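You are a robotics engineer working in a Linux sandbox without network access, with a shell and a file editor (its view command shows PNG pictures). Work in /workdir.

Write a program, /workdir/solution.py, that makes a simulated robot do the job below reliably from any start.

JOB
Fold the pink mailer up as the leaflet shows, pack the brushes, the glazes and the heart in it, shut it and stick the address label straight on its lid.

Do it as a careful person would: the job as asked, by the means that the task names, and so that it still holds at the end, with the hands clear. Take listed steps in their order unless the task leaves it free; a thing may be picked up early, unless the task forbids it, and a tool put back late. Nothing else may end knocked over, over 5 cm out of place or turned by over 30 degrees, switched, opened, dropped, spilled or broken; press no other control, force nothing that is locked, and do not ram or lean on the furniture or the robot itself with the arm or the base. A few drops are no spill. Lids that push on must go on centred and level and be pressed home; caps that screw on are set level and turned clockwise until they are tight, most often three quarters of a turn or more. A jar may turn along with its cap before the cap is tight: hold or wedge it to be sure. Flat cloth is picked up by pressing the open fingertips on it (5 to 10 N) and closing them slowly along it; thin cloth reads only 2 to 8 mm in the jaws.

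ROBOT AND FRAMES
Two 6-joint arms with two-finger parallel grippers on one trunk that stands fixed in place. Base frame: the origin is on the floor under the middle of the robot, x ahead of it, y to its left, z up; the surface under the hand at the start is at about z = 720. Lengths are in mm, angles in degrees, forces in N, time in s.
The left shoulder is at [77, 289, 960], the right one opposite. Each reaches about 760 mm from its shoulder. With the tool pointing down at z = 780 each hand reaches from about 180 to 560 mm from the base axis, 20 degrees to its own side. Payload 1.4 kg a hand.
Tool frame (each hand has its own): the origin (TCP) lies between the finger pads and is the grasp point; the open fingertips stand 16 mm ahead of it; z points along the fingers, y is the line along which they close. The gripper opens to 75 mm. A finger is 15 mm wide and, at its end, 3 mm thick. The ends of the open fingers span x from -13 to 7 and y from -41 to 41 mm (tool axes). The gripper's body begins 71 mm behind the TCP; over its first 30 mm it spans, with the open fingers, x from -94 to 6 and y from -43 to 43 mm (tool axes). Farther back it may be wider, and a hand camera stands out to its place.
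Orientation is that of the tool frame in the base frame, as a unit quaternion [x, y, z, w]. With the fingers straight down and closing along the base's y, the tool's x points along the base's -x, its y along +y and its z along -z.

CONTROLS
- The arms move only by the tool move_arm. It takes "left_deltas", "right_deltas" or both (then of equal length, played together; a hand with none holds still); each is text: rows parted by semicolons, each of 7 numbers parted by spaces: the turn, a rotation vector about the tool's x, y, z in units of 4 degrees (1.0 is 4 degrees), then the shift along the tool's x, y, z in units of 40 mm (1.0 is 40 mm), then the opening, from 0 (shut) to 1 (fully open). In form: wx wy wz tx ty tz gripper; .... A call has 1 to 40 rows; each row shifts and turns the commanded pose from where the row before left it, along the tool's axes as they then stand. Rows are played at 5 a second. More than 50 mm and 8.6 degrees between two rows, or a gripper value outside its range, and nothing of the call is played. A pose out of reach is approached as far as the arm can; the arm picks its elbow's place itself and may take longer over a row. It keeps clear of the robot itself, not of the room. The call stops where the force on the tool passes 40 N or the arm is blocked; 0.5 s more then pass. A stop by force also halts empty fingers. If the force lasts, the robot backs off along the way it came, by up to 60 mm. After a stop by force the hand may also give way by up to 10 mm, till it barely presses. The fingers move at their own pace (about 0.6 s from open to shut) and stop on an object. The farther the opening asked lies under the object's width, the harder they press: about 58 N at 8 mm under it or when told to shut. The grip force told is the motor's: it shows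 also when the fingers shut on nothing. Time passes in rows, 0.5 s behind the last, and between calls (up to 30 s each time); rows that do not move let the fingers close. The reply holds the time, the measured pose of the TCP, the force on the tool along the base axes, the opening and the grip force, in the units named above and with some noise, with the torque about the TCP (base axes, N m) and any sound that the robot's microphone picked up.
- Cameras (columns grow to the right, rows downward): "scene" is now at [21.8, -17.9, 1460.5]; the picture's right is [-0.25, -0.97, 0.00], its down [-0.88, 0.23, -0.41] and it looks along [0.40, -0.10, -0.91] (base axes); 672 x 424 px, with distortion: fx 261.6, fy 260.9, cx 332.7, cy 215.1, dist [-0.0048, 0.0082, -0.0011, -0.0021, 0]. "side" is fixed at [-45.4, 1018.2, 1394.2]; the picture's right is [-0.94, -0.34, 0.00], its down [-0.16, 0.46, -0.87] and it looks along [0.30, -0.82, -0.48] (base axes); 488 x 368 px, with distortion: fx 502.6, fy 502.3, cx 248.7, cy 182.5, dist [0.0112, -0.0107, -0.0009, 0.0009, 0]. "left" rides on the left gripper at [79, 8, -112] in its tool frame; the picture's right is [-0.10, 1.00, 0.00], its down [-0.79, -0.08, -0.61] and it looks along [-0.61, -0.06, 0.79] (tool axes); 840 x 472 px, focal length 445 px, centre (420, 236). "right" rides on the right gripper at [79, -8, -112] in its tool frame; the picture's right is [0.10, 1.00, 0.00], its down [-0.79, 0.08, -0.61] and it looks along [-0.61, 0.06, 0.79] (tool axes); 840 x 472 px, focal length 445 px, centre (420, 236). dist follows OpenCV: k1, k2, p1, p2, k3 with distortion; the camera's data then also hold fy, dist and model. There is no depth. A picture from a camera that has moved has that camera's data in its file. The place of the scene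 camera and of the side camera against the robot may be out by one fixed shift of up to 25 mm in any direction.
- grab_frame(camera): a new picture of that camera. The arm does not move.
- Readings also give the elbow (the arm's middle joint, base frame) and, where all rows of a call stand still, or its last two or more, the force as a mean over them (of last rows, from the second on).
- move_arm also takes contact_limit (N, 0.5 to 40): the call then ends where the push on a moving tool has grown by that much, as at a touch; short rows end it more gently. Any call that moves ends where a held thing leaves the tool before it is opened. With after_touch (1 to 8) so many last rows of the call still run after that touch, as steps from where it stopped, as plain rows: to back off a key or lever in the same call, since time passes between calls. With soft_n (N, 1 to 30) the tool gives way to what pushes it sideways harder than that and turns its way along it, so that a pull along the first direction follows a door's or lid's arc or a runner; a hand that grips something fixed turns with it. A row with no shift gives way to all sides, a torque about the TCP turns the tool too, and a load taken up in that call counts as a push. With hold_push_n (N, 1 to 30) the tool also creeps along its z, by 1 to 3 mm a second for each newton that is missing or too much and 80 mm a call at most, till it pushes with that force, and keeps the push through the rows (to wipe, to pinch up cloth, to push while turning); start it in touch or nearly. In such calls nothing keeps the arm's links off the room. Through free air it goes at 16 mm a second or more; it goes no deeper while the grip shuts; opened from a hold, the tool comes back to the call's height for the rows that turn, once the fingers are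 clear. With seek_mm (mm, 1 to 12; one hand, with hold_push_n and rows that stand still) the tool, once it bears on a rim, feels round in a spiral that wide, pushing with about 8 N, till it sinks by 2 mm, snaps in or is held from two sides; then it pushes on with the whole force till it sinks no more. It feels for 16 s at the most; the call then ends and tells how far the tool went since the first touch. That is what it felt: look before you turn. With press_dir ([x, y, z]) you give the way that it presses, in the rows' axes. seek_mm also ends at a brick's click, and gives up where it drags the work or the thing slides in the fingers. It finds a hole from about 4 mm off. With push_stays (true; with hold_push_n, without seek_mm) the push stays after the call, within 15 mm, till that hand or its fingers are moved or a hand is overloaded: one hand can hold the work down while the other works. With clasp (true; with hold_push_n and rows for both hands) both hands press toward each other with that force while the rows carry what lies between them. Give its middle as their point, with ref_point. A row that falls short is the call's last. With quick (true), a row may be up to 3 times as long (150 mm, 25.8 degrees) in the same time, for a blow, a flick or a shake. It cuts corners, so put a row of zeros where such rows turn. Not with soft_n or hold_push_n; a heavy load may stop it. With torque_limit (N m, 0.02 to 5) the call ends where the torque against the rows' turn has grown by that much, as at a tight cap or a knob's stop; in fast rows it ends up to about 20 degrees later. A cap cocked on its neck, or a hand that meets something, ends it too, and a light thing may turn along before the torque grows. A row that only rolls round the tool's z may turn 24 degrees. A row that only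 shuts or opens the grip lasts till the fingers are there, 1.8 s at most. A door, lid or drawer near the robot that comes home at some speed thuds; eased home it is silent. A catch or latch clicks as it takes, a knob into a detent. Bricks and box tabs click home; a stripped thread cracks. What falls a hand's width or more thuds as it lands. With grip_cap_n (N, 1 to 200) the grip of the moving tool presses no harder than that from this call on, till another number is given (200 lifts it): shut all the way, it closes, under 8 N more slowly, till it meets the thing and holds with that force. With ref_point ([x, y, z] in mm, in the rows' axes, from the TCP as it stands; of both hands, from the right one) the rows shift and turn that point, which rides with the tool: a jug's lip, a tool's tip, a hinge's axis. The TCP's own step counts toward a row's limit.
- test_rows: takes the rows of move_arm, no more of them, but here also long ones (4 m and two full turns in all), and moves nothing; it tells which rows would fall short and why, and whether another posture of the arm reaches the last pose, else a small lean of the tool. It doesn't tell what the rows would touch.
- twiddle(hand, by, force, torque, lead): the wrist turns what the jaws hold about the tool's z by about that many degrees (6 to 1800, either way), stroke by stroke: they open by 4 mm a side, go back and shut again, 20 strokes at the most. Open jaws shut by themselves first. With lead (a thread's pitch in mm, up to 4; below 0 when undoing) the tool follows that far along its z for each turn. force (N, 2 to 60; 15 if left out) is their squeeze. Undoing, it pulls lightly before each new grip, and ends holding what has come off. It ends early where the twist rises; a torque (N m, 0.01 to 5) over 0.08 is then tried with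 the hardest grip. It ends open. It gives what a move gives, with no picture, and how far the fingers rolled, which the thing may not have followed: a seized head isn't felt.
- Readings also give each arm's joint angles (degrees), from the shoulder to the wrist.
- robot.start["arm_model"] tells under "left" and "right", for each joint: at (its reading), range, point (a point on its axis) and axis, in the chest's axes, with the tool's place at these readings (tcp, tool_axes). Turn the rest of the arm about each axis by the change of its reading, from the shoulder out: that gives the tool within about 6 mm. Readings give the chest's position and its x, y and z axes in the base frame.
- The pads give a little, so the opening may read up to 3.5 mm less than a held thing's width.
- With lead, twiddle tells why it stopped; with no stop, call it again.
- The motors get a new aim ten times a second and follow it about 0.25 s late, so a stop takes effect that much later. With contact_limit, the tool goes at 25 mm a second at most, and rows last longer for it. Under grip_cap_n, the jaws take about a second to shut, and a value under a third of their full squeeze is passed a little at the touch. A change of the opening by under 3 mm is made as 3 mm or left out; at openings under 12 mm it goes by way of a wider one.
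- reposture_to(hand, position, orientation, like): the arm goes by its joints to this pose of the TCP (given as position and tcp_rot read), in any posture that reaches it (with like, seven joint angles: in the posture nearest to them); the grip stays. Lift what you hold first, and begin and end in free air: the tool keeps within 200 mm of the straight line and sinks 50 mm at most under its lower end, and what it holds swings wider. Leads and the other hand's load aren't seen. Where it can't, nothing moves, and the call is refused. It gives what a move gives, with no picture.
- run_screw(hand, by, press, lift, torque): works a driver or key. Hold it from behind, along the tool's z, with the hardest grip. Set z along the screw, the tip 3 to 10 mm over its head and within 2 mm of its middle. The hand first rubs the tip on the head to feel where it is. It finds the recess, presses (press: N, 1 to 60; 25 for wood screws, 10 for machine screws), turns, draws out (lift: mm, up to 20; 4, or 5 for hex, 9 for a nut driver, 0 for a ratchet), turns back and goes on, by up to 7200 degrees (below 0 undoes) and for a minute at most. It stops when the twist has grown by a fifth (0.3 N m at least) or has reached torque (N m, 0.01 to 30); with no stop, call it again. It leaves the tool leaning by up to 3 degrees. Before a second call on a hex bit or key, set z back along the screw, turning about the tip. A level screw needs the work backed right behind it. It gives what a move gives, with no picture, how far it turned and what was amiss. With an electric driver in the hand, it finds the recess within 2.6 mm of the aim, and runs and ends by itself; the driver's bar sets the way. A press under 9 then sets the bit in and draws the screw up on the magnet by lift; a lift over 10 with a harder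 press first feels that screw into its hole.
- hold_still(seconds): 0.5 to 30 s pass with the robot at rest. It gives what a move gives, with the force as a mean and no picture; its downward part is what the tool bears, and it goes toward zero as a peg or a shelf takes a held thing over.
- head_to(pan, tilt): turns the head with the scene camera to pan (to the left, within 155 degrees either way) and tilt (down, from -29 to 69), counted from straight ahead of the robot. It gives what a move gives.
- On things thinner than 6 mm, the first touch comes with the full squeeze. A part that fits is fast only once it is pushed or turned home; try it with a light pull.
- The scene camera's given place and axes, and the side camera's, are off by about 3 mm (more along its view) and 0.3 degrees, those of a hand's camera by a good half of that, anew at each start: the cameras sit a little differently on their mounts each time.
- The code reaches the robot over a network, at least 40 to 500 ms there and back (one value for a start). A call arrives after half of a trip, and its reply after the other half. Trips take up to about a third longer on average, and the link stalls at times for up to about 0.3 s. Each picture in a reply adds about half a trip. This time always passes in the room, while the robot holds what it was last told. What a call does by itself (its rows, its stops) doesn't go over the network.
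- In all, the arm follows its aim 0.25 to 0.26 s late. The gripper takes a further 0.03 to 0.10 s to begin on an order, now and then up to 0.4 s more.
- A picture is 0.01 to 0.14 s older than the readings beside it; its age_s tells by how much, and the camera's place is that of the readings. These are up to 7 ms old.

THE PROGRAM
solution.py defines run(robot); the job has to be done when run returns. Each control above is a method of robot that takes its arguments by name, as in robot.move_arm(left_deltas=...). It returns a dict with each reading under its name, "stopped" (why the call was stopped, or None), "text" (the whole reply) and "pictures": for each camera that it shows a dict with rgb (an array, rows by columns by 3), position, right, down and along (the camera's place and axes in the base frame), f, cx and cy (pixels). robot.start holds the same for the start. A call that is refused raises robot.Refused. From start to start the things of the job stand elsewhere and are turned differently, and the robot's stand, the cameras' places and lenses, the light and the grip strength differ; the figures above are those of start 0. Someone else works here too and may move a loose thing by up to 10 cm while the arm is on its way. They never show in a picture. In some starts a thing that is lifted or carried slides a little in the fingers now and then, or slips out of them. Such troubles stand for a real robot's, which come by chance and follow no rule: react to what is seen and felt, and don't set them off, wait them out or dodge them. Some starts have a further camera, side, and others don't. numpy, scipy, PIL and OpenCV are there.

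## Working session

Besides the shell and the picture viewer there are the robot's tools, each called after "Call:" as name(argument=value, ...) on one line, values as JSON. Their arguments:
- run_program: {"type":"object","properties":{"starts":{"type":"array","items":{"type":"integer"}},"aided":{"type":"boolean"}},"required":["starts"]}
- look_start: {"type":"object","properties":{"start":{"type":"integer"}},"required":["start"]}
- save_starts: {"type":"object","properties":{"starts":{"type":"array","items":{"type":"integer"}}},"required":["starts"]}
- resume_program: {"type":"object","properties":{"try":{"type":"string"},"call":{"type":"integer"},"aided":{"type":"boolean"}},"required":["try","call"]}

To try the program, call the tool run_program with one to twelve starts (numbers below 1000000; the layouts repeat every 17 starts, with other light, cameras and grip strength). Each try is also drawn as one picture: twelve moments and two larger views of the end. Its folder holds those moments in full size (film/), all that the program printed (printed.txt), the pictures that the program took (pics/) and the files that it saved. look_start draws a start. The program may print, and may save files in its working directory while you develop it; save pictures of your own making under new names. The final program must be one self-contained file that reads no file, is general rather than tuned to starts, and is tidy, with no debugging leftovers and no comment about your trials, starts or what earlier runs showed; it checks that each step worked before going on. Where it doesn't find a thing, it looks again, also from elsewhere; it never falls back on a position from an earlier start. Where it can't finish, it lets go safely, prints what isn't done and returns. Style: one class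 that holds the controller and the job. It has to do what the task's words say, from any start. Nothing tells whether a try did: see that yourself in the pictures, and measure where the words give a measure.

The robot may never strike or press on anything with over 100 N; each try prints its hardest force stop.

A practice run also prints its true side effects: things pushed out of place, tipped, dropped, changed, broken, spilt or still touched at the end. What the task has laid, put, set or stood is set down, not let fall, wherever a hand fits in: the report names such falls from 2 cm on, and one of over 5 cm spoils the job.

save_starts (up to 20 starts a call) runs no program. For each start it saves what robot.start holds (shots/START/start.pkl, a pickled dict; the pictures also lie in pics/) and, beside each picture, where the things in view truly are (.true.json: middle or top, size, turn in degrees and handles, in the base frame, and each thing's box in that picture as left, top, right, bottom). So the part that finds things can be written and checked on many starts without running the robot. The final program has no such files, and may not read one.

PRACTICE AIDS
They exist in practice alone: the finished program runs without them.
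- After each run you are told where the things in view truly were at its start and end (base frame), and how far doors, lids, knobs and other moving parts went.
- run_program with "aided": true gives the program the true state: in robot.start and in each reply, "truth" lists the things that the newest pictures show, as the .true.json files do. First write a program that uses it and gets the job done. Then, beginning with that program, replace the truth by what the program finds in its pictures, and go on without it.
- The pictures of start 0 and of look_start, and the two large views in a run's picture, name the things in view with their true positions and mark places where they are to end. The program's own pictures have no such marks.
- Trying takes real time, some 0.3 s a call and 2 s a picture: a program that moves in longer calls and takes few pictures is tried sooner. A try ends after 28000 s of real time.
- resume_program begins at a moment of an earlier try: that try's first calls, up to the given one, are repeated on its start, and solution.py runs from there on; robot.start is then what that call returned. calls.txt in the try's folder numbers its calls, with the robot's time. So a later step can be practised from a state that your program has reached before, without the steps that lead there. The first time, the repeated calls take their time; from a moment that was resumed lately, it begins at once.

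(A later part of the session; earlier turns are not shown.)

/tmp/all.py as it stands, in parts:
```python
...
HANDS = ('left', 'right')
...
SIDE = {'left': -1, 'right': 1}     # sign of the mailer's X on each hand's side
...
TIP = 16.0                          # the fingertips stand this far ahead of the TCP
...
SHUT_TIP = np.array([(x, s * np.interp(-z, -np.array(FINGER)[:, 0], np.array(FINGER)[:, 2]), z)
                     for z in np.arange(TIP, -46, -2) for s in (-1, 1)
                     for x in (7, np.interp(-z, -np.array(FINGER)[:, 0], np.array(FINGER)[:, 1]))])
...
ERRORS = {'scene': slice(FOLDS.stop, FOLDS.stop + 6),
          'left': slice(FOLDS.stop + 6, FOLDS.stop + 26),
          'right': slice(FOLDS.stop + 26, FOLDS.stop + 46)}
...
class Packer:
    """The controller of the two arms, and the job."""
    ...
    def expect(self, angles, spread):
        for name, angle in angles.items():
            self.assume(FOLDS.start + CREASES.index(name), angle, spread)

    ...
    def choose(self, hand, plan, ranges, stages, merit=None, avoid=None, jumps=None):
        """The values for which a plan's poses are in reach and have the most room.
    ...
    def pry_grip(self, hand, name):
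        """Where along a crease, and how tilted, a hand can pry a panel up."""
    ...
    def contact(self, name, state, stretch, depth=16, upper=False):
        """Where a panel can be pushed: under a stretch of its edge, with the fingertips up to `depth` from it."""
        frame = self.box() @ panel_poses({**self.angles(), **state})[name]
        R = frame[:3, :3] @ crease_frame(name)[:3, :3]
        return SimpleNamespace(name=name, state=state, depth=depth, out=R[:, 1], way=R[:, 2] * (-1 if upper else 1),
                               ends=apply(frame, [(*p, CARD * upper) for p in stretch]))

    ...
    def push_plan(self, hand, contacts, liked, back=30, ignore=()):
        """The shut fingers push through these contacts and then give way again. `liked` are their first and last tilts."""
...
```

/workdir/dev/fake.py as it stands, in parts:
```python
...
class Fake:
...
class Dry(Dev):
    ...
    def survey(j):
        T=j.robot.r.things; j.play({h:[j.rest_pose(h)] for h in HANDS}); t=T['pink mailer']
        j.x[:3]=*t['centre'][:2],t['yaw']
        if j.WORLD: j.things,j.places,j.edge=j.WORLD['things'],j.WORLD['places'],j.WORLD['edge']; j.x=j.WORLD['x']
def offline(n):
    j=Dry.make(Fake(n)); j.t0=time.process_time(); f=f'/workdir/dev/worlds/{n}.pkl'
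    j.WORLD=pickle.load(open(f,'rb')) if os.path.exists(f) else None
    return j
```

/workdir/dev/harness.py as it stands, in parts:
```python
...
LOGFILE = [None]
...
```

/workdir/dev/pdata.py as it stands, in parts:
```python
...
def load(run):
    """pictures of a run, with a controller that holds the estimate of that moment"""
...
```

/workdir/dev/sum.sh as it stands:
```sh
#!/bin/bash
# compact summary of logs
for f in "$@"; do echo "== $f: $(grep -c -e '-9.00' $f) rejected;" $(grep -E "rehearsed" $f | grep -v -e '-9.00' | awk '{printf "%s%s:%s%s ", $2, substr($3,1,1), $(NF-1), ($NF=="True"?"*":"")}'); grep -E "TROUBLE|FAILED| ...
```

Call:
run_program(starts=[23,24,25,26,27,28], aided=true)

```text
start 23: the program ran to its end; ended at 719 s after 283 calls; force stops 0; side effects: none; picture: runs/054_start23/film.png
truly, at the start (base frame, mm): pink mailer middle [389.0, -146.0, 721.0], turned -160.0 degrees; brushes middle [417.0, 277.0, 738.0], turned -109.0 degrees; pink mailer inside top [391.0, -150.0, 723.0], turned -160.0 degrees; glazes middle [345.0, 299.0, 739.0], turned -104.0 degrees; heart middle [267.0, 301.0, 738.0], turned -113.0 degrees; address label middle [388.0, -496.0, 795.0], turned -112.0 degrees; pink mailer right outer wall middle [267.0, -190.0, 721.0], turned to -0.0 degrees (shut 90.0, open 0.0); pink mailer right front ear middle [245.0, -104.0, 721.0], turned to -0.0 degrees (shut 90.0, open 0.0); pink mailer right wall top middle [234.0, -202.0, 721.0], turned to -0.0 degrees (shut 90.0, open 0.0); pink mailer right inner wall middle [202.0, -214.0, 721.0], turned to -0.0 degrees (shut 90.0, open 0.0); pink mailer front wall middle [358.0, -61.0, 721.0], turned to 0.0 degrees (shut 90.0, open 0.0);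 pink mailer right back ear middle [306.0, -271.0, 721.0], turned to 0.0 degrees (shut 90.0, open 0.0); pink mailer back wall middle [420.0, -231.0, 721.0], turned to -0.0 degrees (shut 90.0, open 0.0); pink mailer right lid wing middle [347.0, -353.0, 721.0], turned to 0.0 degrees (shut 90.0, open 0.0); pink mailer lid middle [451.0, -315.0, 721.0], turned to 0.0 degrees (shut 90.0, open 0.0); pink mailer left outer wall middle [511.0, -101.0, 721.0], turned to -0.0 degrees (shut 90.0, open 0.0)
truly, at the end (base frame, mm): pink mailer middle [424.0, -32.0, 722.0], turned -45.0 degrees; brushes middle [417.0, 277.0, 738.0], turned -109.0 degrees; pink mailer inside top [427.0, -29.0, 723.0], turned -45.0 degrees; glazes middle [345.0, 299.0, 739.0], turned -104.0 degrees; heart middle [267.0, 301.0, 738.0], turned -113.0 degrees; address label middle [388.0, -496.0, 795.0], turned -112.0 degrees; label feeder middle [430.0, -513.0, 757.0], turned -112.0 degrees; goods board middle [345.0, 299.0, 725.0], turned -107.0 degrees; pink mailer right front ear middle [448.0, -179.0, 733.0], turned to 0.0 degrees (shut 90.0, open 0.0); pink mailer left lid wing middle [474.0, 173.0, 722.0], turned to 0.1 degrees (shut 90.0, open 0.0); pink mailer left inner wall middle [284.0, 109.0, 722.0], turned to 0.0 degrees (shut 90.0, open 0.0)
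truly, parts that move: pink mailer right outer wall turns from 90 (shut) to 0 (open) degrees: -0 at the start, -0 to 0.2 on the way, 0 at the end; pink mailer right front ear turns from 90 (shut) to 0 (open) degrees: -0 at the start, -0 to -0 on the way, 0 at the end; pink mailer right wall top turns from 90 (shut) to 0 (open) degrees: -0 at the start, -0 to -0 on the way, 0 at the end; pink mailer right inner wall turns from 90 (shut) to 0 (open) degrees: -0 at the start, -0 to -0 on the way, 0 at the end; pink mailer front wall turns from 90 (shut) to 0 (open) degrees: 0 at the start, 0 to 46.6 on the way, 21.7 at the end; pink mailer right back ear turns from 90 (shut) to 0 (open) degrees: 0 at the start, 0 to 172 on the way, 96.8 at the end; pink mailer back wall turns from 90 (shut) to 0 (open) degrees: -0 at the start, -0 to 0.2 on the way, -0 at the end; pink mailer right lid wing turns from 90 (shut) to 0 (open) degrees: 0 at the start, 0 to 0.1 on the way, 0.1 at the end
FAILED folding the front ears did not work

start 24: the program ran to its end; ended at 348 s after 154 calls; force stops 0; side effects: none; picture: runs/054_start24/film.png
truly, at the start (base frame, mm): pink mailer middle [335.0, -12.0, 721.0], turned -84.0 degrees; brushes middle [452.0, 503.0, 738.0], turned 25.0 degrees; pink mailer inside top [339.0, -11.0, 723.0], turned -84.0 degrees; glazes middle [486.0, 436.0, 739.0], turned 30.0 degrees; heart middle [538.0, 377.0, 738.0], turned 21.0 degrees; address label middle [422.0, -347.0, 795.0], turned -89.0 degrees; pink mailer front wall middle [245.0, -21.0, 721.0], turned to 0.0 degrees (shut 90.0, open 0.0); pink mailer right front ear middle [259.0, -142.0, 721.0], turned to -0.0 degrees (shut 90.0, open 0.0); pink mailer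 right outer wall middle [349.0, -141.0, 721.0], turned to -0.0 degrees (shut 90.0, open 0.0); pink mailer left front ear middle [234.0, 99.0, 721.0], turned to -0.0 degrees (shut 90.0, open 0.0); pink mailer back wall middle [425.0, -3.0, 721.0], turned to -0.0 degrees (shut 90.0, open 0.0); pink mailer left outer wall middle [322.0, 117.0, 721.0], turned to -0.0 degrees (shut 90.0, open 0.0); pink mailer right wall top middle [352.0, -176.0, 721.0], turned to 0.0 degrees (shut 90.0, open 0.0); pink mailer right back ear middle [436.0, -123.0, 721.0], turned to -0.0 degrees (shut 90.0, open 0.0); pink mailer left wall top middle [318.0, 152.0, 721.0], turned to 0.0 degrees (shut 90.0, open 0.0); pink mailer right inner wall middle [356.0, -210.0, 721.0], turned to 0.0 degrees (shut 90.0, open 0.0)
truly, at the end (base frame, mm): pink mailer middle [447.0, 38.0, 722.0], turned -59.0 degrees; brushes middle [452.0, 503.0, 738.0], turned 25.0 degrees; pink mailer inside top [450.0, 40.0, 723.0], turned -59.0 degrees; glazes middle [486.0, 436.0, 739.0], turned 30.0 degrees; heart middle [538.0, 377.0, 738.0], turned 21.0 degrees; address label middle [422.0, -347.0, 795.0], turned -89.0 degrees; pink mailer front wall middle [369.0, -8.0, 722.0], turned to 0.0 degrees (shut 90.0, open 0.0); pink mailer right front ear middle [431.0, -112.0, 722.0], turned to 0.2 degrees (shut 90.0, open 0.0); pink mailer right outer wall middle [513.0, -74.0, 722.0], turned to 0.1 degrees (shut 90.0, open 0.0); pink mailer right wall top middle [530.0, -104.0, 722.0], turned to 0.0 degrees (shut 90.0, open 0.0); pink mailer right inner wall middle [548.0, -134.0, 722.0], turned to 0.0 degrees (shut 90.0, open 0.0); pink mailer right back ear middle [570.0, 5.0, 747.0], turned to 98.8 degrees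 (shut 90.0, open 0.0); pink mailer back wall middle [525.0, 84.0, 722.0], turned to -0.0 degrees (shut 90.0, open 0.0); pink mailer left front ear middle [308.0, 97.0, 722.0], turned to 0.6 degrees (shut 90.0, open 0.0); pink mailer left outer wall middle [381.0, 150.0, 722.0], turned to 0.0 degrees (shut 90.0, open 0.0); pink mailer left back ear middle [477.0, 162.0, 748.0], turned to 97.5 degrees (shut 90.0, open 0.0)
truly, parts that move: pink mailer front wall turns from 90 (shut) to 0 (open) degrees: 0 at the start, 0 to 0.1 on the way, 0 at the end; pink mailer right front ear turns from 90 (shut) to 0 (open) degrees: -0 at the start, -0 to 0.2 on the way, 0.2 at the end; pink mailer right outer wall turns from 90 (shut) to 0 (open) degrees: -0 at the start, -0 to 0.1 on the way, 0.1 at the end; pink mailer left front ear turns from 90 (shut) to 0 (open) degrees: -0 at the start, -0 to 0.6 on the way, 0.6 at the end; pink mailer back wall turns from 90 (shut) to 0 (open) degrees: -0 at the start, -0 to 0.2 on the way, -0 at the end; pink mailer left outer wall turns from 90 (shut) to 0 (open) degrees: -0 at the start, -0 to 0.5 on the way, 0 at the end; pink mailer right wall top turns from 90 (shut) to 0 (open) degrees: 0 at the start, 0 to 0 on the way, 0 at the end; pink mailer right back ear turns from 90 (shut) to 0 (open) degrees: -0 at the start, -0 to 172 on the way, 98.8 at the end
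FAILED the right arm cannot reach [419. -65. 815.]

start 25: the program ran to its end; ended at 1066 s after 411 calls; force stops 0; side effects: none; picture: runs/054_start25/film.png
truly, at the start (base frame, mm): pink mailer middle [375.0, -1.0, 721.0], turned -76.0 degrees; brushes middle [533.0, 399.0, 738.0], turned -58.0 degrees; pink mailer inside top [379.0, 0.0, 723.0], turned -76.0 degrees; glazes middle [471.0, 357.0, 739.0], turned -53.0 degrees; heart middle [419.0, 298.0, 738.0], turned -62.0 degrees; address label middle [413.0, -312.0, 795.0], turned -116.0 degrees; label feeder middle [453.0, -332.0, 757.0], turned -116.0 degrees; pink mailer left inner wall middle [326.0, 192.0, 721.0], turned to 0.0 degrees (shut 90.0, open 0.0); pink mailer left wall top middle [334.0, 159.0, 721.0], turned to -0.0 degrees (shut 90.0, open 0.0); pink mailer left outer wall middle [343.0, 125.0, 721.0], turned to -0.0 degrees (shut 90.0, open 0.0); pink mailer left back ear middle [432.0, 139.0, 721.0], turned to 0.0 degrees (shut 90.0, open 0.0); pink mailer left front ear middle [259.0, 94.0, 721.0], turned to -0.0 degrees (shut 90.0, open 0.0); goods board middle [471.0, 357.0, 725.0], turned -56.0 degrees; pink mailer left lid wing middle [523.0, 151.0, 721.0], turned to 0.0 degrees (shut 90.0, open 0.0); pink mailer right inner wall middle [425.0, -194.0, 721.0], turned to 0.0 degrees (shut 90.0, open 0.0); pink mailer back wall middle [463.0, 22.0, 721.0], turned to -0.0 degrees (shut 90.0, open 0.0)
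truly, at the end (base frame, mm): pink mailer middle [398.0, -19.0, 721.0], turned -111.0 degrees; brushes middle [533.0, 399.0, 738.0], turned -58.0 degrees; pink mailer inside top [401.0, -21.0, 723.0], turned -111.0 degrees; glazes middle [471.0, 357.0, 739.0], turned -53.0 degrees; heart middle [419.0, 298.0, 738.0], turned -62.0 degrees; address label middle [413.0, -312.0, 795.0], turned -116.0 degrees; label feeder middle [453.0, -332.0, 757.0], turned -116.0 degrees; goods board middle [471.0, 357.0, 725.0], turned -56.0 degrees; pink mailer right inner wall middle [326.0, -204.0, 728.0], turned to 12.2 degrees (shut 90.0, open 0.0); pink mailer right wall top middle [338.0, -173.0, 722.0], turned to 0.5 degrees (shut 90.0, open 0.0); pink mailer right lid wing middle [496.0, -176.0, 804.0], turned to 0.4 degrees (shut 90.0, open 0.0); pink mailer right back ear middle [421.0, -134.0, 761.0], turned to 81.4 degrees (shut 90.0, open 0.0); pink mailer right outer wall middle [350.0, -140.0, 722.0], turned to 0.0 degrees (shut 90.0, open 0.0); pink mailer left inner wall middle [453.0, 123.0, 785.0], turned to 73.9 degrees (shut 90.0, open 0.0); pink mailer right front ear middle [324.0, -95.0, 757.0], turned to 84.4 degrees (shut 90.0, open 0.0); pink mailer left wall top middle [454.0, 127.0, 753.0], turned to 1.2 degrees (shut 90.0, open 0.0)
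truly, parts that move: pink mailer left inner wall turns from 90 (shut) to 0 (open) degrees: 0 at the start, 0 to 135.5 on the way, 73.9 at the end; pink mailer left wall top turns from 90 (shut) to 0 (open) degrees: -0 at the start, -0.4 to 12.9 on the way, 1.2 at the end; pink mailer left outer wall turns from 90 (shut) to 0 (open) degrees: -0 at the start, -0.1 to 59.7 on the way, 27.9 at the end; pink mailer left back ear turns from 90 (shut) to 0 (open) degrees: 0 at the start, 0 to 172 on the way, 99.1 at the end; pink mailer left front ear turns from 90 (shut) to 0 (open) degrees: -0 at the start, -4.3 to 161.8 on the way, 93.4 at the end; pink mailer left lid wing turns from 90 (shut) to 0 (open) degrees: 0 at the start, -0.4 to 0.7 on the way, -0.4 at the end; pink mailer right inner wall turns from 90 (shut) to 0 (open) degrees: 0 at the start, 0 to 34.9 on the way, 12.2 at the end; pink mailer back wall turns from 90 (shut) to 0 (open) degrees: -0 at the start, -0.1 to 92.3 on the way, 42.6 at the end
FAILED rolling the side walls did not work

start 26: the program ran to its end; ended at 346 s after 137 calls; force stops 1, the hardest at 44 N; side effects: kit box front is still touched; picture: runs/054_start26/film.png
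truly, at the start (base frame, mm): pink mailer middle [439.0, -50.0, 721.0], turned -110.0 degrees; brushes middle [415.0, 414.0, 738.0], turned 68.0 degrees; pink mailer inside top [443.0, -51.0, 723.0], turned -110.0 degrees; glazes middle [486.0, 389.0, 739.0], turned 73.0 degrees; heart middle [564.0, 382.0, 738.0], turned 64.0 degrees; address label middle [475.0, -467.0, 795.0], turned -83.0 degrees; pink mailer right front ear middle [314.0, -133.0, 721.0], turned to -0.0 degrees (shut 90.0, open 0.0); pink mailer front wall middle [355.0, -19.0, 721.0], turned to 0.0 degrees (shut 90.0, open 0.0); pink mailer right outer wall middle [395.0, -172.0, 721.0], turned to -0.0 degrees (shut 90.0, open 0.0); pink mailer right wall top middle [383.0, -205.0, 721.0], turned to -0.0 degrees (shut 90.0, open 0.0); pink mailer right inner wall middle [371.0, -237.0, 721.0], turned to 0.0 degrees (shut 90.0, open 0.0); pink mailer right back ear middle [481.0, -194.0, 721.0], turned to 0.0 degrees (shut 90.0, open 0.0); pink mailer back wall middle [524.0, -81.0, 721.0], turned to -0.0 degrees (shut 90.0, open 0.0); pink mailer left front ear middle [397.0, 95.0, 721.0], turned to -0.0 degrees (shut 90.0, open 0.0); pink mailer left outer wall middle [484.0, 72.0, 721.0], turned to -0.0 degrees (shut 90.0, open 0.0); pink mailer right lid wing middle [570.0, -216.0, 721.0], turned to 0.0 degrees (shut 90.0, open 0.0)
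truly, at the end (base frame, mm): pink mailer middle [456.0, -40.0, 722.0], turned -74.0 degrees; brushes middle [415.0, 414.0, 738.0], turned 68.0 degrees; pink mailer inside top [460.0, -38.0, 723.0], turned -74.0 degrees; glazes middle [486.0, 389.0, 739.0], turned 73.0 degrees; heart middle [564.0, 382.0, 738.0], turned 64.0 degrees; address label middle [475.0, -467.0, 795.0], turned -83.0 degrees; pink mailer front wall middle [370.0, -65.0, 722.0], turned to 0.6 degrees (shut 90.0, open 0.0); pink mailer right front ear middle [405.0, -181.0, 722.0], turned to 0.0 degrees (shut 90.0, open 0.0); pink mailer right outer wall middle [493.0, -164.0, 722.0], turned to 0.1 degrees (shut 90.0, open 0.0); pink mailer right wall top middle [503.0, -198.0, 722.0], turned to -0.0 degrees (shut 90.0, open 0.0); pink mailer right inner wall middle [512.0, -231.0, 722.0], turned to -0.0 degrees (shut 90.0, open 0.0); pink mailer right back ear middle [568.0, -102.0, 748.0], turned to 96.7 degrees (shut 90.0, open 0.0); pink mailer left front ear middle [336.0, 51.0, 722.0], turned to 0.2 degrees (shut 90.0, open 0.0); pink mailer back wall middle [543.0, -14.0, 722.0], turned to -0.6 degrees (shut 90.0, open 0.0); pink mailer left outer wall middle [419.0, 85.0, 722.0], turned to 0.2 degrees (shut 90.0, open 0.0); pink mailer left back ear middle [516.0, 72.0, 748.0], turned to 99.6 degrees (shut 90.0, open 0.0)
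truly, parts that move: pink mailer right front ear turns from 90 (shut) to 0 (open) degrees: -0 at the start, -0 to -0 on the way, 0 at the end; pink mailer front wall turns from 90 (shut) to 0 (open) degrees: 0 at the start, 0 to 3.1 on the way, 0.6 at the end; pink mailer right outer wall turns from 90 (shut) to 0 (open) degrees: -0 at the start, -0 to 0.1 on the way, 0.1 at the end; pink mailer right wall top turns from 90 (shut) to 0 (open) degrees: -0 at the start, -0 to -0 on the way, -0 at the end; pink mailer right inner wall turns from 90 (shut) to 0 (open) degrees: 0 at the start, 0 to 0 on the way, -0 at the end; pink mailer right back ear turns from 90 (shut) to 0 (open) degrees: 0 at the start, 0 to 172 on the way, 96.7 at the end; pink mailer back wall turns from 90 (shut) to 0 (open) degrees: -0 at the start, -0.6 to 0.4 on the way, -0.6 at the end; pink mailer left front ear turns from 90 (shut) to 0 (open) degrees: -0 at the start, -0 to 0.2 on the way, 0.2 at the end
FAILED the right arm cannot reach [ 410. -126.  822.]

start 27: the program ran to its end; ended at 196 s after 88 calls; force stops 0; side effects: kit box back is still touched; picture: runs/054_start27/film.png
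truly, at the start (base frame, mm): pink mailer middle [324.0, -223.0, 721.0], turned -97.0 degrees; brushes middle [441.0, 305.0, 738.0], turned -53.0 degrees; pink mailer inside top [328.0, -224.0, 723.0], turned -97.0 degrees; glazes middle [383.0, 258.0, 739.0], turned -48.0 degrees; heart middle [337.0, 194.0, 738.0], turned -57.0 degrees; address label middle [380.0, -516.0, 795.0], turned -86.0 degrees; pink mailer front wall middle [235.0, -212.0, 721.0], turned to 0.0 degrees (shut 90.0, open 0.0); pink mailer back wall middle [414.0, -235.0, 721.0], turned to -0.0 degrees (shut 90.0, open 0.0); pink mailer right outer wall middle [308.0, -352.0, 721.0], turned to -0.0 degrees (shut 90.0, open 0.0); pink mailer right front ear middle [221.0, -333.0, 721.0], turned to -0.0 degrees (shut 90.0, open 0.0); pink mailer right back ear middle [398.0, -355.0, 721.0], turned to 0.0 degrees (shut 90.0, open 0.0); pink mailer right wall top middle [304.0, -387.0, 721.0], turned to -0.0 degrees (shut 90.0, open 0.0); pink mailer left outer wall middle [340.0, -94.0, 721.0], turned to -0.0 degrees (shut 90.0, open 0.0); pink mailer left front ear middle [251.0, -92.0, 721.0], turned to -0.0 degrees (shut 90.0, open 0.0); pink mailer left back ear middle [428.0, -114.0, 721.0], turned to 0.0 degrees (shut 90.0, open 0.0); pink mailer right inner wall middle [300.0, -421.0, 721.0], turned to 0.0 degrees (shut 90.0, open 0.0)
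truly, at the end (base frame, mm): pink mailer middle [357.0, -150.0, 722.0], turned -91.0 degrees; brushes middle [441.0, 305.0, 738.0], turned -53.0 degrees; pink mailer inside top [361.0, -150.0, 723.0], turned -91.0 degrees; glazes middle [383.0, 258.0, 739.0], turned -48.0 degrees; heart middle [337.0, 194.0, 738.0], turned -57.0 degrees; address label middle [380.0, -516.0, 795.0], turned -86.0 degrees; pink mailer left back ear middle [448.0, -31.0, 728.0], turned to 13.4 degrees (shut 90.0, open 0.0); pink mailer left outer wall middle [358.0, -20.0, 722.0], turned to 0.2 degrees (shut 90.0, open 0.0); pink mailer left wall top middle [359.0, 15.0, 722.0], turned to 0.0 degrees (shut 90.0, open 0.0); pink mailer left lid wing middle [538.0, -42.0, 722.0], turned to 0.1 degrees (shut 90.0, open 0.0); pink mailer back wall middle [448.0, -151.0, 721.0], turned to -0.0 degrees (shut 90.0, open 0.0); pink mailer left inner wall middle [359.0, 49.0, 722.0], turned to -0.0 degrees (shut 90.0, open 0.0); pink mailer lid middle [537.0, -152.0, 722.0], turned to 0.0 degrees (shut 90.0, open 0.0); pink mailer left front ear middle [269.0, -28.0, 722.0], turned to 0.4 degrees (shut 90.0, open 0.0); pink mailer right back ear middle [445.0, -242.0, 748.0], turned to 98.2 degrees (shut 90.0, open 0.0); pink mailer front wall middle [267.0, -149.0, 722.0], turned to 0.0 degrees (shut 90.0, open 0.0)
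truly, parts that move: pink mailer front wall turns from 90 (shut) to 0 (open) degrees: 0 at the start, 0 to 0 on the way, 0 at the end; pink mailer back wall turns from 90 (shut) to 0 (open) degrees: -0 at the start, -0.1 to 0.3 on the way, -0 at the end; pink mailer right outer wall turns from 90 (shut) to 0 (open) degrees: -0 at the start, -0 to -0 on the way, 0 at the end; pink mailer right front ear turns from 90 (shut) to 0 (open) degrees: -0 at the start, -0 to -0 on the way, 0 at the end; pink mailer right back ear turns from 90 (shut) to 0 (open) degrees: 0 at the start, 0 to 172 on the way, 98.2 at the end; pink mailer right wall top turns from 90 (shut) to 0 (open) degrees: -0 at the start, -0 to -0 on the way, -0 at the end; pink mailer left outer wall turns from 90 (shut) to 0 (open) degrees: -0 at the start, -0 to 0.3 on the way, 0.2 at the end; pink mailer left front ear turns from 90 (shut) to 0 (open) degrees: -0 at the start, -0 to 0.4 on the way, 0.4 at the end
FAILED the left arm cannot reach [405. -64. 813.]

start 28: the program ran to its end; ended at 317 s after 132 calls; force stops 0; side effects: kit box is still touched; picture: runs/054_start28/film.png
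truly, at the start (base frame, mm): pink mailer middle [311.0, 16.0, 721.0], turned -79.0 degrees; brushes middle [416.0, 433.0, 738.0], turned 9.0 degrees; pink mailer inside top [315.0, 17.0, 723.0], turned -79.0 degrees; glazes middle [430.0, 360.0, 739.0], turned 14.0 degrees; heart middle [465.0, 289.0, 738.0], turned 5.0 degrees; address label middle [334.0, -399.0, 795.0], turned -104.0 degrees; pink mailer front wall middle [222.0, -1.0, 721.0], turned to 0.0 degrees (shut 90.0, open 0.0); pink mailer right front ear middle [245.0, -119.0, 721.0], turned to -0.0 degrees (shut 90.0, open 0.0); pink mailer right outer wall middle [335.0, -112.0, 721.0], turned to -0.0 degrees (shut 90.0, open 0.0); pink mailer back wall middle [400.0, 33.0, 721.0], turned to -0.0 degrees (shut 90.0, open 0.0); pink mailer right wall top middle [341.0, -146.0, 721.0], turned to -0.0 degrees (shut 90.0, open 0.0); pink mailer left front ear middle [201.0, 119.0, 721.0], turned to -0.0 degrees (shut 90.0, open 0.0); pink mailer left inner wall middle [274.0, 212.0, 721.0], turned to 0.0 degrees (shut 90.0, open 0.0); pink mailer left outer wall middle [287.0, 144.0, 721.0], turned to -0.0 degrees (shut 90.0, open 0.0); pink mailer right back ear middle [421.0, -87.0, 721.0], turned to 0.0 degrees (shut 90.0, open 0.0); pink mailer left wall top middle [281.0, 178.0, 721.0], turned to -0.0 degrees (shut 90.0, open 0.0)
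truly, at the end (base frame, mm): pink mailer middle [387.0, -54.0, 722.0], turned -123.0 degrees; brushes middle [416.0, 433.0, 738.0], turned 9.0 degrees; pink mailer inside top [390.0, -56.0, 723.0], turned -123.0 degrees; glazes middle [431.0, 360.0, 739.0], turned 14.0 degrees; heart middle [465.0, 289.0, 738.0], turned 5.0 degrees; address label middle [334.0, -399.0, 795.0], turned -104.0 degrees; pink mailer front wall middle [311.0, -4.0, 722.0], turned to 0.1 degrees (shut 90.0, open 0.0); pink mailer left front ear middle [378.0, 96.0, 722.0], turned to 0.0 degrees (shut 90.0, open 0.0); pink mailer left outer wall middle [458.0, 55.0, 722.0], turned to 0.0 degrees (shut 90.0, open 0.0); pink mailer left wall top middle [477.0, 84.0, 722.0], turned to 0.0 degrees (shut 90.0, open 0.0); pink mailer left back ear middle [511.0, -26.0, 747.0], turned to 98.9 degrees (shut 90.0, open 0.0); pink mailer back wall middle [463.0, -103.0, 722.0], turned to -0.0 degrees (shut 90.0, open 0.0); pink mailer right front ear middle [246.0, -107.0, 722.0], turned to 0.0 degrees (shut 90.0, open 0.0); pink mailer left inner wall middle [496.0, 113.0, 722.0], turned to 0.0 degrees (shut 90.0, open 0.0); pink mailer right outer wall middle [316.0, -163.0, 722.0], turned to 0.0 degrees (shut 90.0, open 0.0); pink mailer right back ear middle [412.0, -179.0, 747.0], turned to 98.6 degrees (shut 90.0, open 0.0)
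truly, parts that move: pink mailer front wall turns from 90 (shut) to 0 (open) degrees: 0 at the start, 0 to 0.1 on the way, 0.1 at the end; pink mailer right front ear turns from 90 (shut) to 0 (open) degrees: -0 at the start, -0 to -0 on the way, 0 at the end; pink mailer right outer wall turns from 90 (shut) to 0 (open) degrees: -0 at the start, -0 to -0 on the way, 0 at the end; pink mailer back wall turns from 90 (shut) to 0 (open) degrees: -0 at the start, -0.2 to -0 on the way, -0 at the end; pink mailer right wall top turns from 90 (shut) to 0 (open) degrees: -0 at the start, -0 to -0 on the way, -0 at the end; pink mailer left front ear turns from 90 (shut) to 0 (open) degrees: -0 at the start, -0 to -0 on the way, 0 at the end; pink mailer left inner wall turns from 90 (shut) to 0 (open) degrees: 0 at the start, 0 to 0 on the way, 0 at the end; pink mailer left outer wall turns from 90 (shut) to 0 (open) degrees: -0 at the start, -0 to -0 on the way, 0 at the end
FAILED the left arm cannot reach [384.  28. 820.]
```

```bash
cd /workdir && for n in 23 24 25 26 27 28; do cp runs/054_start$n/world.pkl dev/worlds/$((n%17)).pkl; done; dev/sum.sh runs/054_start*/log.txt; grep -h "ERR\|^edge" runs/054_start*/log.txt | tr '\n' ' ' | sed 's/ERR//g; s/np.float64//g; s/  */ /g' | cut -c1-1500
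```

```text
== runs/054_start23/log.txt: 9 rejected; earr:0.50 earl:1.03* earl:1.07 frontl:0.25 frontr:0.82* earr:2.61 earr:2.85 earr:1.57 earr:2.89 earr:2.58 earr:3.02
  TROUBLE folding the back ears an arm was stopped: out of reach move:839 play:832 drive:807 <genexpr>:807 send:816
  TROUBLE folding the front ears the fingers missed the right front ear until_done:1967 perform:1138 swing:1428 pinch:1410
FAILED folding the front ears did not work run:2136 experiment:2151 fold:2004 until_done:1973
== runs/054_start24/log.txt: 2 rejected; earl:1.07 earr:0.83 frontl:0.62* frontr:0.83*
  TROUBLE folding the front wall the right arm cannot reach [381. -64. 758.] pry:1234 take_off:1215 rock:1204 move:839 play:829
FAILED the right arm cannot reach [419. -65. 815.] until_done:1970 recover:1957 withdraw:1582 move:839 play:829
== runs/054_start25/log.txt: 23 rejected; earl:0.93 earr:0.94 frontl:0.30 frontr:0.48 frontr:0.91* frontl:0.46 frontr:0.72 earr:2.60 earl:1.13* sidel:1.06 sider:1.03 backl:0.55 backr:0.73* rolll:0.61 backr:0.59 backr:0.36 backr:0.51* backr:0.63* backr:0.67 backr:0.56 backr:0.80* backr:0.70
  TROUBLE folding the front wall the front does not come off the table until_done:1967 perform:1138 overfold:1355 start_fold:1250
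  TROUBLE walls the tabs of the left wall do not click fold_walls:1990 perform:1138 roll:1569
  TROUBLE walls the fingers missed the right back ear fold_walls:1988 perform:1138 raise_back:1495 pinch:1410
  TROUBLE walls the fingers missed the right back ear fold_walls:1988 perform:1134 drag:1468 pinch:1410
  TROUBLE walls the fingers missed the right back ear fold_walls:1988 perform:1138 raise_back:1495 pinch:1410
== runs/054_start26/log.txt: 3 rejected; earl:0.20 earr:1.04 earl:1.05* frontr:0.91*
  TROUBLE folding the front wall an arm was stopped: stopped in row 3 (right hand): the force on the tool passed its limit at 44 N (the readings are from after the stop); the commanded pose is now the measured one move:839 play:83
FAILED the right arm cannot reach [ 410. -126.  822.] until_done:1970 recover:1957 withdraw:1582 move:839 play:829
== runs/054_start27/log.txt: 2 rejected; earr:0.39 earl:1.04*
  TROUBLE folding the back ears the left arm cannot reach [434. -36. 761.] pry:1234 take_off:1215 rock:1204 move:839 play:829
FAILED the left arm cannot reach [405. -64. 813.] until_done:1970 recover:1957 withdraw:1582 move:839 play:829
== runs/054_start28/log.txt: 2 rejected; earl:0.94 earr:1.01 frontl:0.70*
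  TROUBLE folding the front wall the left arm cannot reach [353.  25. 757.] pry:1234 take_off:1215 rock:1204 move:839 play:829
FAILED the left arm cannot reach [384.  28. 820.] until_done:1970 recover:1957 withdraw:1582 move:839 play:829
 brushes [ 0.4 -0.4 0. -0. ] glazes [ 0.7 -0.4 0. 1.5] heart [-0.3 2.2 0. -3. ] board [-1.5 0.2 0. 1.5] label [-0.6 -0.4 -1. 4.5] edge 5 leaflet [685.8 -91.8 720. ] {'left': (825.0), 'right': (-1105.0)} brushes [-2.3 -2.8 0. -1.2] glazes [-1.3 0.3 0. -1.2] heart [-1.8 -1.6 0. -0.2] board [ 1.2 -3.4 0. -0.7] label [ 1.3 2.1 -1. 1.8] edge 230 leaflet [720.5 30.8 720. ] {'left': (970.0), 'right': (-1230.0)} brushes [ 2.5 -3.9 0. -0.5] glazes [ 1.2 -2.6 0. 0.5] heart [ 1.2 -0.8 0. -2.5] board [ 3. -1.7 0. -0.5] label [-1.9 1.1 -1. -2. ] edge 5 leaflet [683.3 -0.9 720. ] {'left': (920.0), 'right': (-1005.0)} brushes [-0.8 -3.7 0. -0.8] glazes [ 0.2 -1.1 0. -0.3] heart [-1.5 -1.2 0. 2.2] board [ 0.3 -1.4 0. 0.7] label [-0.6 0.5 -1. 1.2] edge 285 leaflet [759.2 -89.5 720. ] {'left': (875.0), 'right': (-1055.0)} brushes [-2.6 -3.1 0. -0. ] glazes [-1.8 -1.4 0. 0.5] heart [-2.7 -1.8 0. -0.5] board [-0.7 -2.8 0. -1. ] label [-1.7 1.4 -1. -0. ] edge 5 leaflet [ 669.1 -194.1 720. ] {'left': (770.0), 'right': (-1155.0)} brushes [-3.3 1.1 0. 0.4] glazes [-1.4 0.7 0. 0.4] heart [-3.6 -0.3 0. 0.9] board [-0.7 -1.4 0. -0.1] label [ 0.9 3.6 -1. 1.4] edge 5 leaflet [666.7 12.9 720. ] {'left': (875.0), 'right': (-1045.0)} 
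```

```bash
cd /workdir && grep -v "  track\|rehearsed\|  seek\|  found\|ERR" runs/054_start28/log.txt | tail -n 16 | cut -c1-200; grep -v "  track\|rehearsed\|  seek\|  found\|ERR" runs/054_start26/log.txt | tail -n 14 | cut -c1-200
```

```text
MARK folding_the_back_ears call 95 time 232 cpu 24
#101 t256 pinched r miss[ 0.4  0.5 -0.1] F[ 0 -4  0] o2 | box[308, 14, 722] y-79 t0 rbe98
#105 t262 dragged r miss[ 0.9 -0.1 -0.4] F[ 1 -2  0] o2 | box[382, -50, 722] y-122 t0
#109 t269 watched | box[382, -50, 722] y-122 t0 lbe99 rbe98 | off [ 4.2  0.4 -0.2]  
#116 t282 down l miss[-1.   0.5  2.2] F[-1  0  8] o70 | 
#117 t283 swept l miss[-1.4  2.1  2.3] F[-1 -4  6] o70 | box[388, -54, 722] y-123 t0
#119 t290 shut l miss[-1.7 -1.9 -0.4] F[ 0 -2 18] o66 | 
#120 t294 rolled l miss[ -2.7  12.3 -10.1] F[-1  0 14] o37 | box[386, -52, 722] y-123 t0
#122 t297 back l miss[-0.1  2.1 -2.1] F[ 0  2 -3] o75 | box[386, -53, 722] y-123 t0
#126 t302 down l miss[0.3 0.1 2.2] F[ 0 -1  6] o70 | 
#127 t303 swept l miss[-0.2  1.2  2.4] F[ 0 -5  4] o70 | box[390, -57, 722] y-123 t0
#129 t311 shut l miss[-0.  -2.7 -0.1] F[-1  1 16] o67 | 
#130 t315 rolled l miss[ -2.5  15.6 -13.4] F[ 2  0 12] o23 | box[388, -54, 722] y-123 t0 lbe98
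  TROUBLE folding the front wall the left arm cannot reach [353.  25. 757.] pry:1234 take_off:1215 rock:1204 move:839 play:829
FAILED the left arm cannot reach [384.  28. 820.] until_done:1970 recover:1957 withdraw:1582 move:839 play:829
box[387, -54, 722] y-123 t0 lbe98 rbe98
#110 t277 watched | box[405, -45, 721] y-89 t0 lbe99 rbe94 | off [-4.6  0.  -0.4] lbe-4 
#110 t277 STEP folding the back ears | box[405, -45, 721] y-89 t0 lbe99 rbe94 | off [-4.6  0.  -0.4] lbe-4 
MARK folding_the_back_ears call 110 time 277 cpu 38
#116 t303 pinched r miss[ 0.2 -1.4 -1. ] F[-1  2  2] o2 | box[406, -45, 721] y-90 t0 rbe97
#118 t306 dragged r miss[ 0.  -0.3 -0.4] F[ 1 -6 -1] o2 | box[439, -50, 722] y-76 t0 rbe96
#122 t314 watched | box[439, -50, 722] y-76 t0 lbe99 rbe96 | off [-5.5  1.2  0.4]  
#129 t326 down r miss[ 1.4 -1.9  1.2] F[0 0 6] o70 | 
#130 t328 swept r miss[1.9 1.1 1.7] F[ 1 -3  6] o70 | box[446, -46, 722] y-75 t0
#132 t335 shut r miss[ 1.9 -3.2 -1. ] F[ 1 -1 18] o64 | box[445, -47, 722] y-75 t0
#133 t341 rolled r miss[  7.1  15.9 -21.5] F[ 0  6 12] o0 | box[437, -51, 722] y-76 t0 F3
  !134 ['stopped in row 3 (right hand): the force on the tool passed its limit at 44 N (the readings are from after the stop); the commanded pose is now the measured one']
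  TROUBLE folding the front wall an arm was stopped: stopped in row 3 (right hand): the force on the tool passed its limit at 44 N (the readings are from after the stop); the commanded pose is now the
FAILED the right arm cannot reach [ 410. -126.  822.] until_done:1970 recover:1957 withdraw:1582 move:839 play:829
box[456, -40, 722] y-74 t0 lbe99 rbe96
```

```bash
cd /workdir/dev && cat > t31.py <<'EOF'
exec(open('pdata.py').read())
for r in (24,27,28,26):
    D=pickle.load(open(f'/workdir/runs/054_start{r}/data.pkl','rb'))
    j=Packer(Fake(r%17))
    print(r,[ (d['tag'],d['cam']['name']) for d in D[-3:]], {h:D[-1]['q'][h] for h in HANDS}, 'err', {h:D[-1]['x'][ERRORS[h]][:6] for h in HANDS})
print(j.arms['left'].limits.T, j.arms['right'].limits.T)
EOF
python3 t31.py
```

```text
24 [(122, 'scene'), (124, 'right'), (154, 'scene')] {'left': array([-31.8,  10.9,  91. ,  76.6,  90.7, -32.8]), 'right': array([22.5, 77. , 46.1, 83.5, 69.2, 88.4])} err {'left': array([ 0.1,  0.5, -0.1,  1.5, -0.6,  1.1]), 'right': array([-0.2,  0.5,  0.3,  2.8, -0.7, -2.4])}
27 [(75, 'scene'), (77, 'left'), (88, 'scene')] {'left': array([ 55.8,  83.3,  28. ,  69. , 142.1,  40. ]), 'right': array([-32.1,  10.7,  91.6,  76.6,  90.9, -33.2])} err {'left': array([0.4, 0.5, 0.2, 3.2, 2.4, 2.3]), 'right': array([-0.1,  0.2,  0.4,  1.5, -0.5,  1.4])}
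28 [(109, 'scene'), (111, 'left'), (132, 'scene')] {'left': array([29.2, 74.2, 53.5, 84.7, 67.4, 87.5]), 'right': array([-31. ,  13.4,  90.3,  80.7,  92.3, -26.1])} err {'left': array([-0.3, -0.1,  0.3,  0.9, -0.9, -0.5]), 'right': array([-0.2,  0.5, -0.2, -2.7, -1.8, -4.6])}
26 [(122, 'scene'), (124, 'right'), (137, 'scene')] {'left': array([-32.2,  10.5,  92.6,  76. ,  89.7, -29.4]), 'right': array([14.2, 71. , 61.2, 85.8, 69.4, 89.1])} err {'left': array([ 0.3,  0.8, -0. ,  1.6,  0.6, -2.3]), 'right': array([ 0.1,  0.3,  0.1,  2.3, -0.4, -1. ])}
[[-148.  -88.    2.  -88.    2. -118.]
 [ 173.  118.  175.   88.  178.  118.]] [[-148.  -88.    2.  -88.    2. -118.]
 [ 173.  118.  175.   88.  178.  118.]]
```

```bash
cd /workdir && f() { grep -v "  track\|  seek\|  found\|ERR\|-9.00" runs/054_start$1/log.txt | awk "/$2/{p=1} p{print} /$3/{if(p) exit}" | cut -c1-170 | sed 's/  */ /g'; }; f 23 "MARK folding_the_back" "STEP folding the front wall" | tail -n 22; echo; f 25 "MARK folding_the_back" "MARK folding_the_front_wall" | grep -v "down\|back [lr]"
```

```text
#152 t381 back r miss[-0.6 0.7 -0.6] F[0 2 0] o75 | 
#155 t385 down r miss[-1.6 -1.7 0.6] F[0 0 6] o70 | 
#156 t386 swept r miss[-4.4 7.2 2.1] F[ 0 -3 5] o70 | box[403, -39, 722] y-58 t0
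#158 t393 shut r miss[-5.2 -2.4 -1.2] F[ 0 -2 18] o68 | 
#159 t397 rolled r miss[-5.7 1.4 -5.3] F[ 0 -2 15] o60 | box[404, -38, 721] y-58 t0 F46
#161 t401 back r miss[-0.8 -0.1 -0.6] F[ 0 2 -1] o75 | box[405, -38, 722] y-58 t0 F18
#162 t403 pried r miss[-0.9 2.5 0.6] F[ 1 0 -1] o75 | 
#167 t416 holds l miss[-1.7 -3.4 -3.5] F[-3 0 20] o60 | box[405, -38, 721] y-58 t0
#169 t419 near r miss[-0.6 1.5 0.8] F[0 0 1] o0 | 
#170 t420 push 15 r miss[0.5 3.3 3.4] F[ 0 -6 3] o0 | box[405, -38, 721] y-57 t0 F16
#171 t421 push 30 r miss[0.8 2. 0.6] F[-1 -3 -1] o0 | F22
#172 t423 push 50 r miss[ 0.4 -4.3 -2.2] F[-1 -2 -5] o0 | F37
#173 t424 push 70 r miss[ -0.2 -16.1 -8.9] F[-1 -6 -1] o0 | box[406, -38, 721] y-57 t0 F45
#174 t425 push 90 r miss[ 0.4 -27.6 -13.4] F[ 1 -9 3] o0 | box[408, -36, 721] y-56 t0 F46
#175 t426 push 110 r miss[ 5. -32.4 -16.3] F[ 2 -9 5] o0 | box[416, -31, 721] y-52 t0 F44
#176 t427 push 125 r miss[ 9.8 -40.3 -22.6] F[ 2 -11 4] o0 | box[422, -26, 721] y-49 t0 F33
#177 t429 push 141 r miss[ 12.2 -53.2 -30.9] F[ 3 -13 6] o0 | box[424, -24, 721] y-48 t0 F17
#179 t432 pressed r miss[ 12.4 -53. -31. ] F[ 2 -13 10] o0 | box[424, -24, 721] y-47 t0
 gauge front expected 78 likely [ 44. 108.] range 916
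 searched 0.8169638514518738 [425. -25. -46.2]
#185 t447 watched | box[424, -25, 721] y-47 t0 F21 lbe98 rbe96 | off [-0.4 2. -0.1] F+56 
#185 t447 STEP folding the front wall | box[424, -25, 721] y-47 t0 F21 lbe98 rbe96 | off [-0.4 2. -0.1] F+56 

MARK folding_the_back_ears call 96 time 232 cpu 24
 rehearsed front left [379.7 -9.5 -75.9] 0.30 False
 rehearsed front right [379.7 -9.5 -75.9] 0.48 False
 rehearsed front right [391.8 -29.4 -50.4] 0.91 True
#102 t272 pinched r miss[-0.1 -1.2 -1.6] F[-1 1 1] o2 | rbe98
#104 t275 dragged r miss[ 0.5 -0.2 0.2] F[-1 -3 0] o2 | box[391, -28, 722] y-51 t0
#108 t283 watched | box[391, -29, 722] y-51 t0 lbe99 rbe98 | off [0.8 0. 0.3] 
#115 t297 swept r miss[0.6 0. 2. ] F[-2 -3 6] o70 | box[394, -27, 721] y-50 t0
#117 t305 shut r miss[ 0.2 -1.7 1.1] F[-1 -4 18] o68 | box[394, -27, 722] y-50 t0
#118 t308 rolled r miss[-2.3 12.1 -9. ] F[ 1 -2 15] o38 | box[393, -28, 722] y-51 t0
#126 t319 swept r miss[0.1 1. 2.1] F[-1 -3 4] o70 | box[398, -26, 722] y-51 t0
#128 t326 shut r miss[ 0. -2.9 1.1] F[-1 -1 19] o67 | box[398, -25, 722] y-51 t0
#129 t329 rolled r miss[-2.1 8.7 -7.9] F[-1 -3 16] o41 | box[396, -26, 722] y-51 t0 F3
#137 t340 swept r miss[0.9 0.2 2. ] F[ 0 -3 6] o70 | box[401, -24, 722] y-50 t0
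#139 t348 shut r miss[ 1.3 -2. 1. ] F[-2 -2 19] o68 | box[400, -24, 722] y-50 t0
#140 t351 rolled r miss[-1.3 9.5 -8.1] F[ 0 -3 15] o40 | box[400, -25, 722] y-50 t0 F5
#143 t356 pried r miss[-1. -0.1 -1.8] F[ 0 2 -2] o75 | 
 TROUBLE folding the front wall the front does not come off the table until_done:1967 perform:1138 overfold:1355 start_fold:1250
#148 t367 watched | box[399, -26, 722] y-51 t0 F5 lbe99 rbe98 | off [0.6 0.1 0.5] 
#148 t367 STEP folding the front wall | box[399, -26, 722] y-51 t0 F5 lbe99 rbe98 | off [0.6 0.1 0.5] 
 rehearsed front left [399.6 -25.9 -50.5] 0.46 False
 rehearsed front right [399.6 -25.9 -50.5] 0.72 False
#155 t403 swept r miss[0.1 1.4 2.1] F[-1 -5 5] o70 | box[404, -23, 722] y-50 t0
#157 t410 shut r miss[-0.1 -1.5 0.9] F[-1 0 18] o66 | 
#158 t414 rolled r miss[-2.6 0.7 -1.7] F[-1 -4 17] o58 | box[405, -22, 721] y-50 t0 F38
#161 t420 pried r miss[-0.7 -1.1 -2.2] F[ 0 0 -1] o75 | 
#166 t433 holds l miss[-3.6 1.8 -1.9] F[-1 1 22] o60 | box[405, -22, 721] y-50 t0
#168 t436 near r miss[-0.4 -1.7 -1. ] F[ 0 2 -2] o0 | 
#169 t437 push 15 r miss[-0.2 -1.2 -0.6] F[ 1 -6 1] o0 | box[405, -22, 721] y-49 t0 F11
#170 t438 push 30 r miss[-0.1 -1.4 -2.2] F[-1 -5 -2] o0 | F19
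#171 t439 push 50 r miss[-1.2 -9.6 -6. ] F[-1 -3 -2] o0 | F31
#172 t441 push 70 r miss[ -2.4 -17.9 -8.5] F[-1 -6 -1] o0 | F45
#173 t442 push 90 r miss[ -3.5 -21.8 -3.1] F[ 0 -10 4] o0 | box[406, -21, 721] y-49 t0 F62
#174 t443 push 110 r miss[-2.5 1.7 1.1] F[-2 -5 1] o0 | F103
#175 t444 push 125 r miss[-1.2 2.3 1.6] F[-2 -6 2] o0 | F119
#176 t446 push 141 r miss[-0.7 2.1 1.9] F[-2 -6 5] o0 | F135
#178 t449 pressed r miss[-1.1 3.7 1.2] F[-2 -5 5] o0 | F136 lfe-4 rfe-4
 gauge front expected 78 likely [ 68. 108.] range 2465
#184 t464 watched | box[406, -21, 721] y-49 t0 F77 lbe99 rbe98 | off [5. 0.8 0.5] 
#184 t464 STEP folding the front wall | box[406, -21, 721] y-49 t0 F77 lbe99 rbe98 | off [5. 0.8 0.5] 
MARK folding_the_front_wall call 184 time 464 cpu 78
```

```bash
cd /workdir/dev && cat > t32.py <<'EOF'
exec(open('fake.py').read())
LOGFILE[0]=open('/dev/null','w')
def steep(c,T):
    p=(SHUT_TIP-[1.5,0,TIP])@T[:3,:3].T; out,high=p@c.out,p@c.way
    return np.degrees(np.arctan2(out[high>14].min(initial=99),14))
for n,place,hand,name in ((6,(403,-39,-58),'right','front'),(8,(405,-22,-50),'right','front'),(11,(387,-54,-123),'left','front'),(9,(440,-50,-76),'right','front'),(8,(379,-9,-76),'left','left back ear'),(8,(379,-9,-76),'right','right back ear'),(6,(389,-146,-160),'right','right back ear')):
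    j=offline(n); j.survey(); j.x[:3]=place; s=SIDE[hand]; j.least=-9
    if name=='front':
        j.expect({'left back ear':95,'right back ear':95},1)
        angles=(15,30,50,70,90,110,125,141); stretch, liked = [(20 * s, -121.9), (70 * s, -121.9)], [(-10 * s, 25), (-15 * s, 0)]
    else: angles=(15,35,60,90,120,145,168); stretch, liked = [(s * 150, 76), (s * 150, 94)], [(-35 * s, 0), (0, 0)]
    g=j.pry_grip(hand,name); r1=j.room; j.room=9
    cs=[j.contact(name,{name:a},stretch) for a in angles]
    plan,ranges,stages,merit=j.push_plan(hand,cs,liked); v=j.choose(hand,plan,ranges,stages,merit); path=plan(*v)
    print(n,name,'pry',np.array([g.along,g.lean,g.flip,g.roll]),'%.2f'%r1,'push',np.array(v).round(),'%.2f'%j.room,'lean',[int(steep(c,T)-a) for c,T,a in zip(cs[:4],path[2:],angles)])
EOF
python3 t32.py; grep -h -A1 "swept" ../runs/054_start*/log.txt | grep -v "^--" | head -0; grep -h "rolled" ../runs/054_start*/log.txt | awk '{print $3,$4,$0}' | sed 's/.*rolled//; s/box.*t0//; s/  */ /g' | cut -c1-60 | paste - - - | head -14
```

```text
6 front pry [-63.4  10.7  -0.1  33.2] 1.03 push [  1. -57.  -2.  20.  23.  10.  -2.] 0.94 lean [12, 8, 7, 1]
8 front pry [-71.8  24.9  -0.1  32. ] 0.54 push [  1. -50.   2.  23.  22.  -4.  16.] 1.07 lean [15, 12, 9, 1]
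11 front pry [36.1 24.4 -0.1 32. ] 0.69 push [   1. -124.  -15.   13.  -25.    5.   13.] 0.80 lean [6, 4, 0, -4]
9 front pry [-52.  -20.4   0.   36.6] 1.04 push [  1. -76.  19.  25.  12.   8.  -2.] 0.86 lean [11, 5, 0, -5]
8 left back ear pry [ 85.2 -25.1  -0.   43.1] 1.63 push [  1.  12.  31.   8. -44.   2.  -5.] 1.07 lean [28, 23, 13, -8]
8 right back ear pry [-84.8  19.7   0.1  43.7] 2.44 push [ 0. -1. 13.  8. 42.  1. 10.] 0.86 lean [19, 17, 10, -8]
6 right back ear pry [-85.    1.6  -0.   43.5] 1.71 push [  1. -73.   4.  11.  19.  -9.   0.] 0.49 lean [0, -2, -8, -16]
 r miss[-1.5 -5.2 -6.5] F[ 3 -1 15] o50 | rbe45	 l miss[ 0.4 -2.2 -8.7] F[-2 -3 15] o50 | lbe45	 r miss[-2.1 7.3 -9.8] F[ 0 3 15] o45 | F9
 r miss[-5.7 1.4 -5.3] F[ 0 -2 15] o60 | F46	 l miss[ 8.7 -3.1 -13.9] F[ 1 -1 12] o30 | lbe5	 l miss[ 1.6 -2.7 -6.6] F[-4 -1 15] o51 | lbe50
 r miss[-1.2 -0.4 -3.9] F[ 1 -3 16] o50 | rbe45	 r miss[ 2.9 14.5 -11.1] F[-1 2 13] o29 | 	 r miss[ 2.6 14.6 -11.3] F[ 0 -1 14] o23 | 
 r miss[ 3.3 17.2 -11.3] F[ 0 0 15] o10 | 	 l miss[ 1.2 -2. -6.2] F[-1 0 15] o50 | lbe43	 r miss[-1.2 -2.8 -2.9] F[ 1 -3 17] o50 | rbe45
 r miss[-2.3 12.1 -9. ] F[ 1 -2 15] o38 | 	 r miss[-2.1 8.7 -7.9] F[-1 -3 16] o41 | F3	 r miss[-1.3 9.5 -8.1] F[ 0 -3 15] o40 | F5
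 r miss[-2.6 0.7 -1.7] F[-1 -4 17] o58 | F38	 l miss[ 1.8 0.5 -5.3] F[-3 -1 16] o57 | lt1 li43	 r miss[-3.6 -1.1 -2.2] F[ 1 -3 17] o65 | rt7 ri34
 r miss[-1. -2.3 -6.8] F[ 2 -1 15] o50 | rbe44	 l miss[ 1.7 -0.4 -6.7] F[-3 -2 17] o50 | lbe45	 r miss[ 7.1 15.9 -21.5] F[ 0 6 12] o0 | F3
 r miss[-2.2 2.8 -2.4] F[ 2 0 16] o50 | rbe45	 l miss[ 2.4 0.7 -5.1] F[-2 -1 15] o50 | lbe40	 l miss[ 0.8 0.8 -4.4] F[-4 0 16] o50 | lbe45
 r miss[ 0.2 1.8 -4.4] F[ 3 -2 17] o51 | rbe45	 l miss[ -2.7 12.3 -10.1] F[-1 0 14] o37 | 	 l miss[ -2.5 15.6 -13.4] F[ 2 0 12] o23 | lbe98
```

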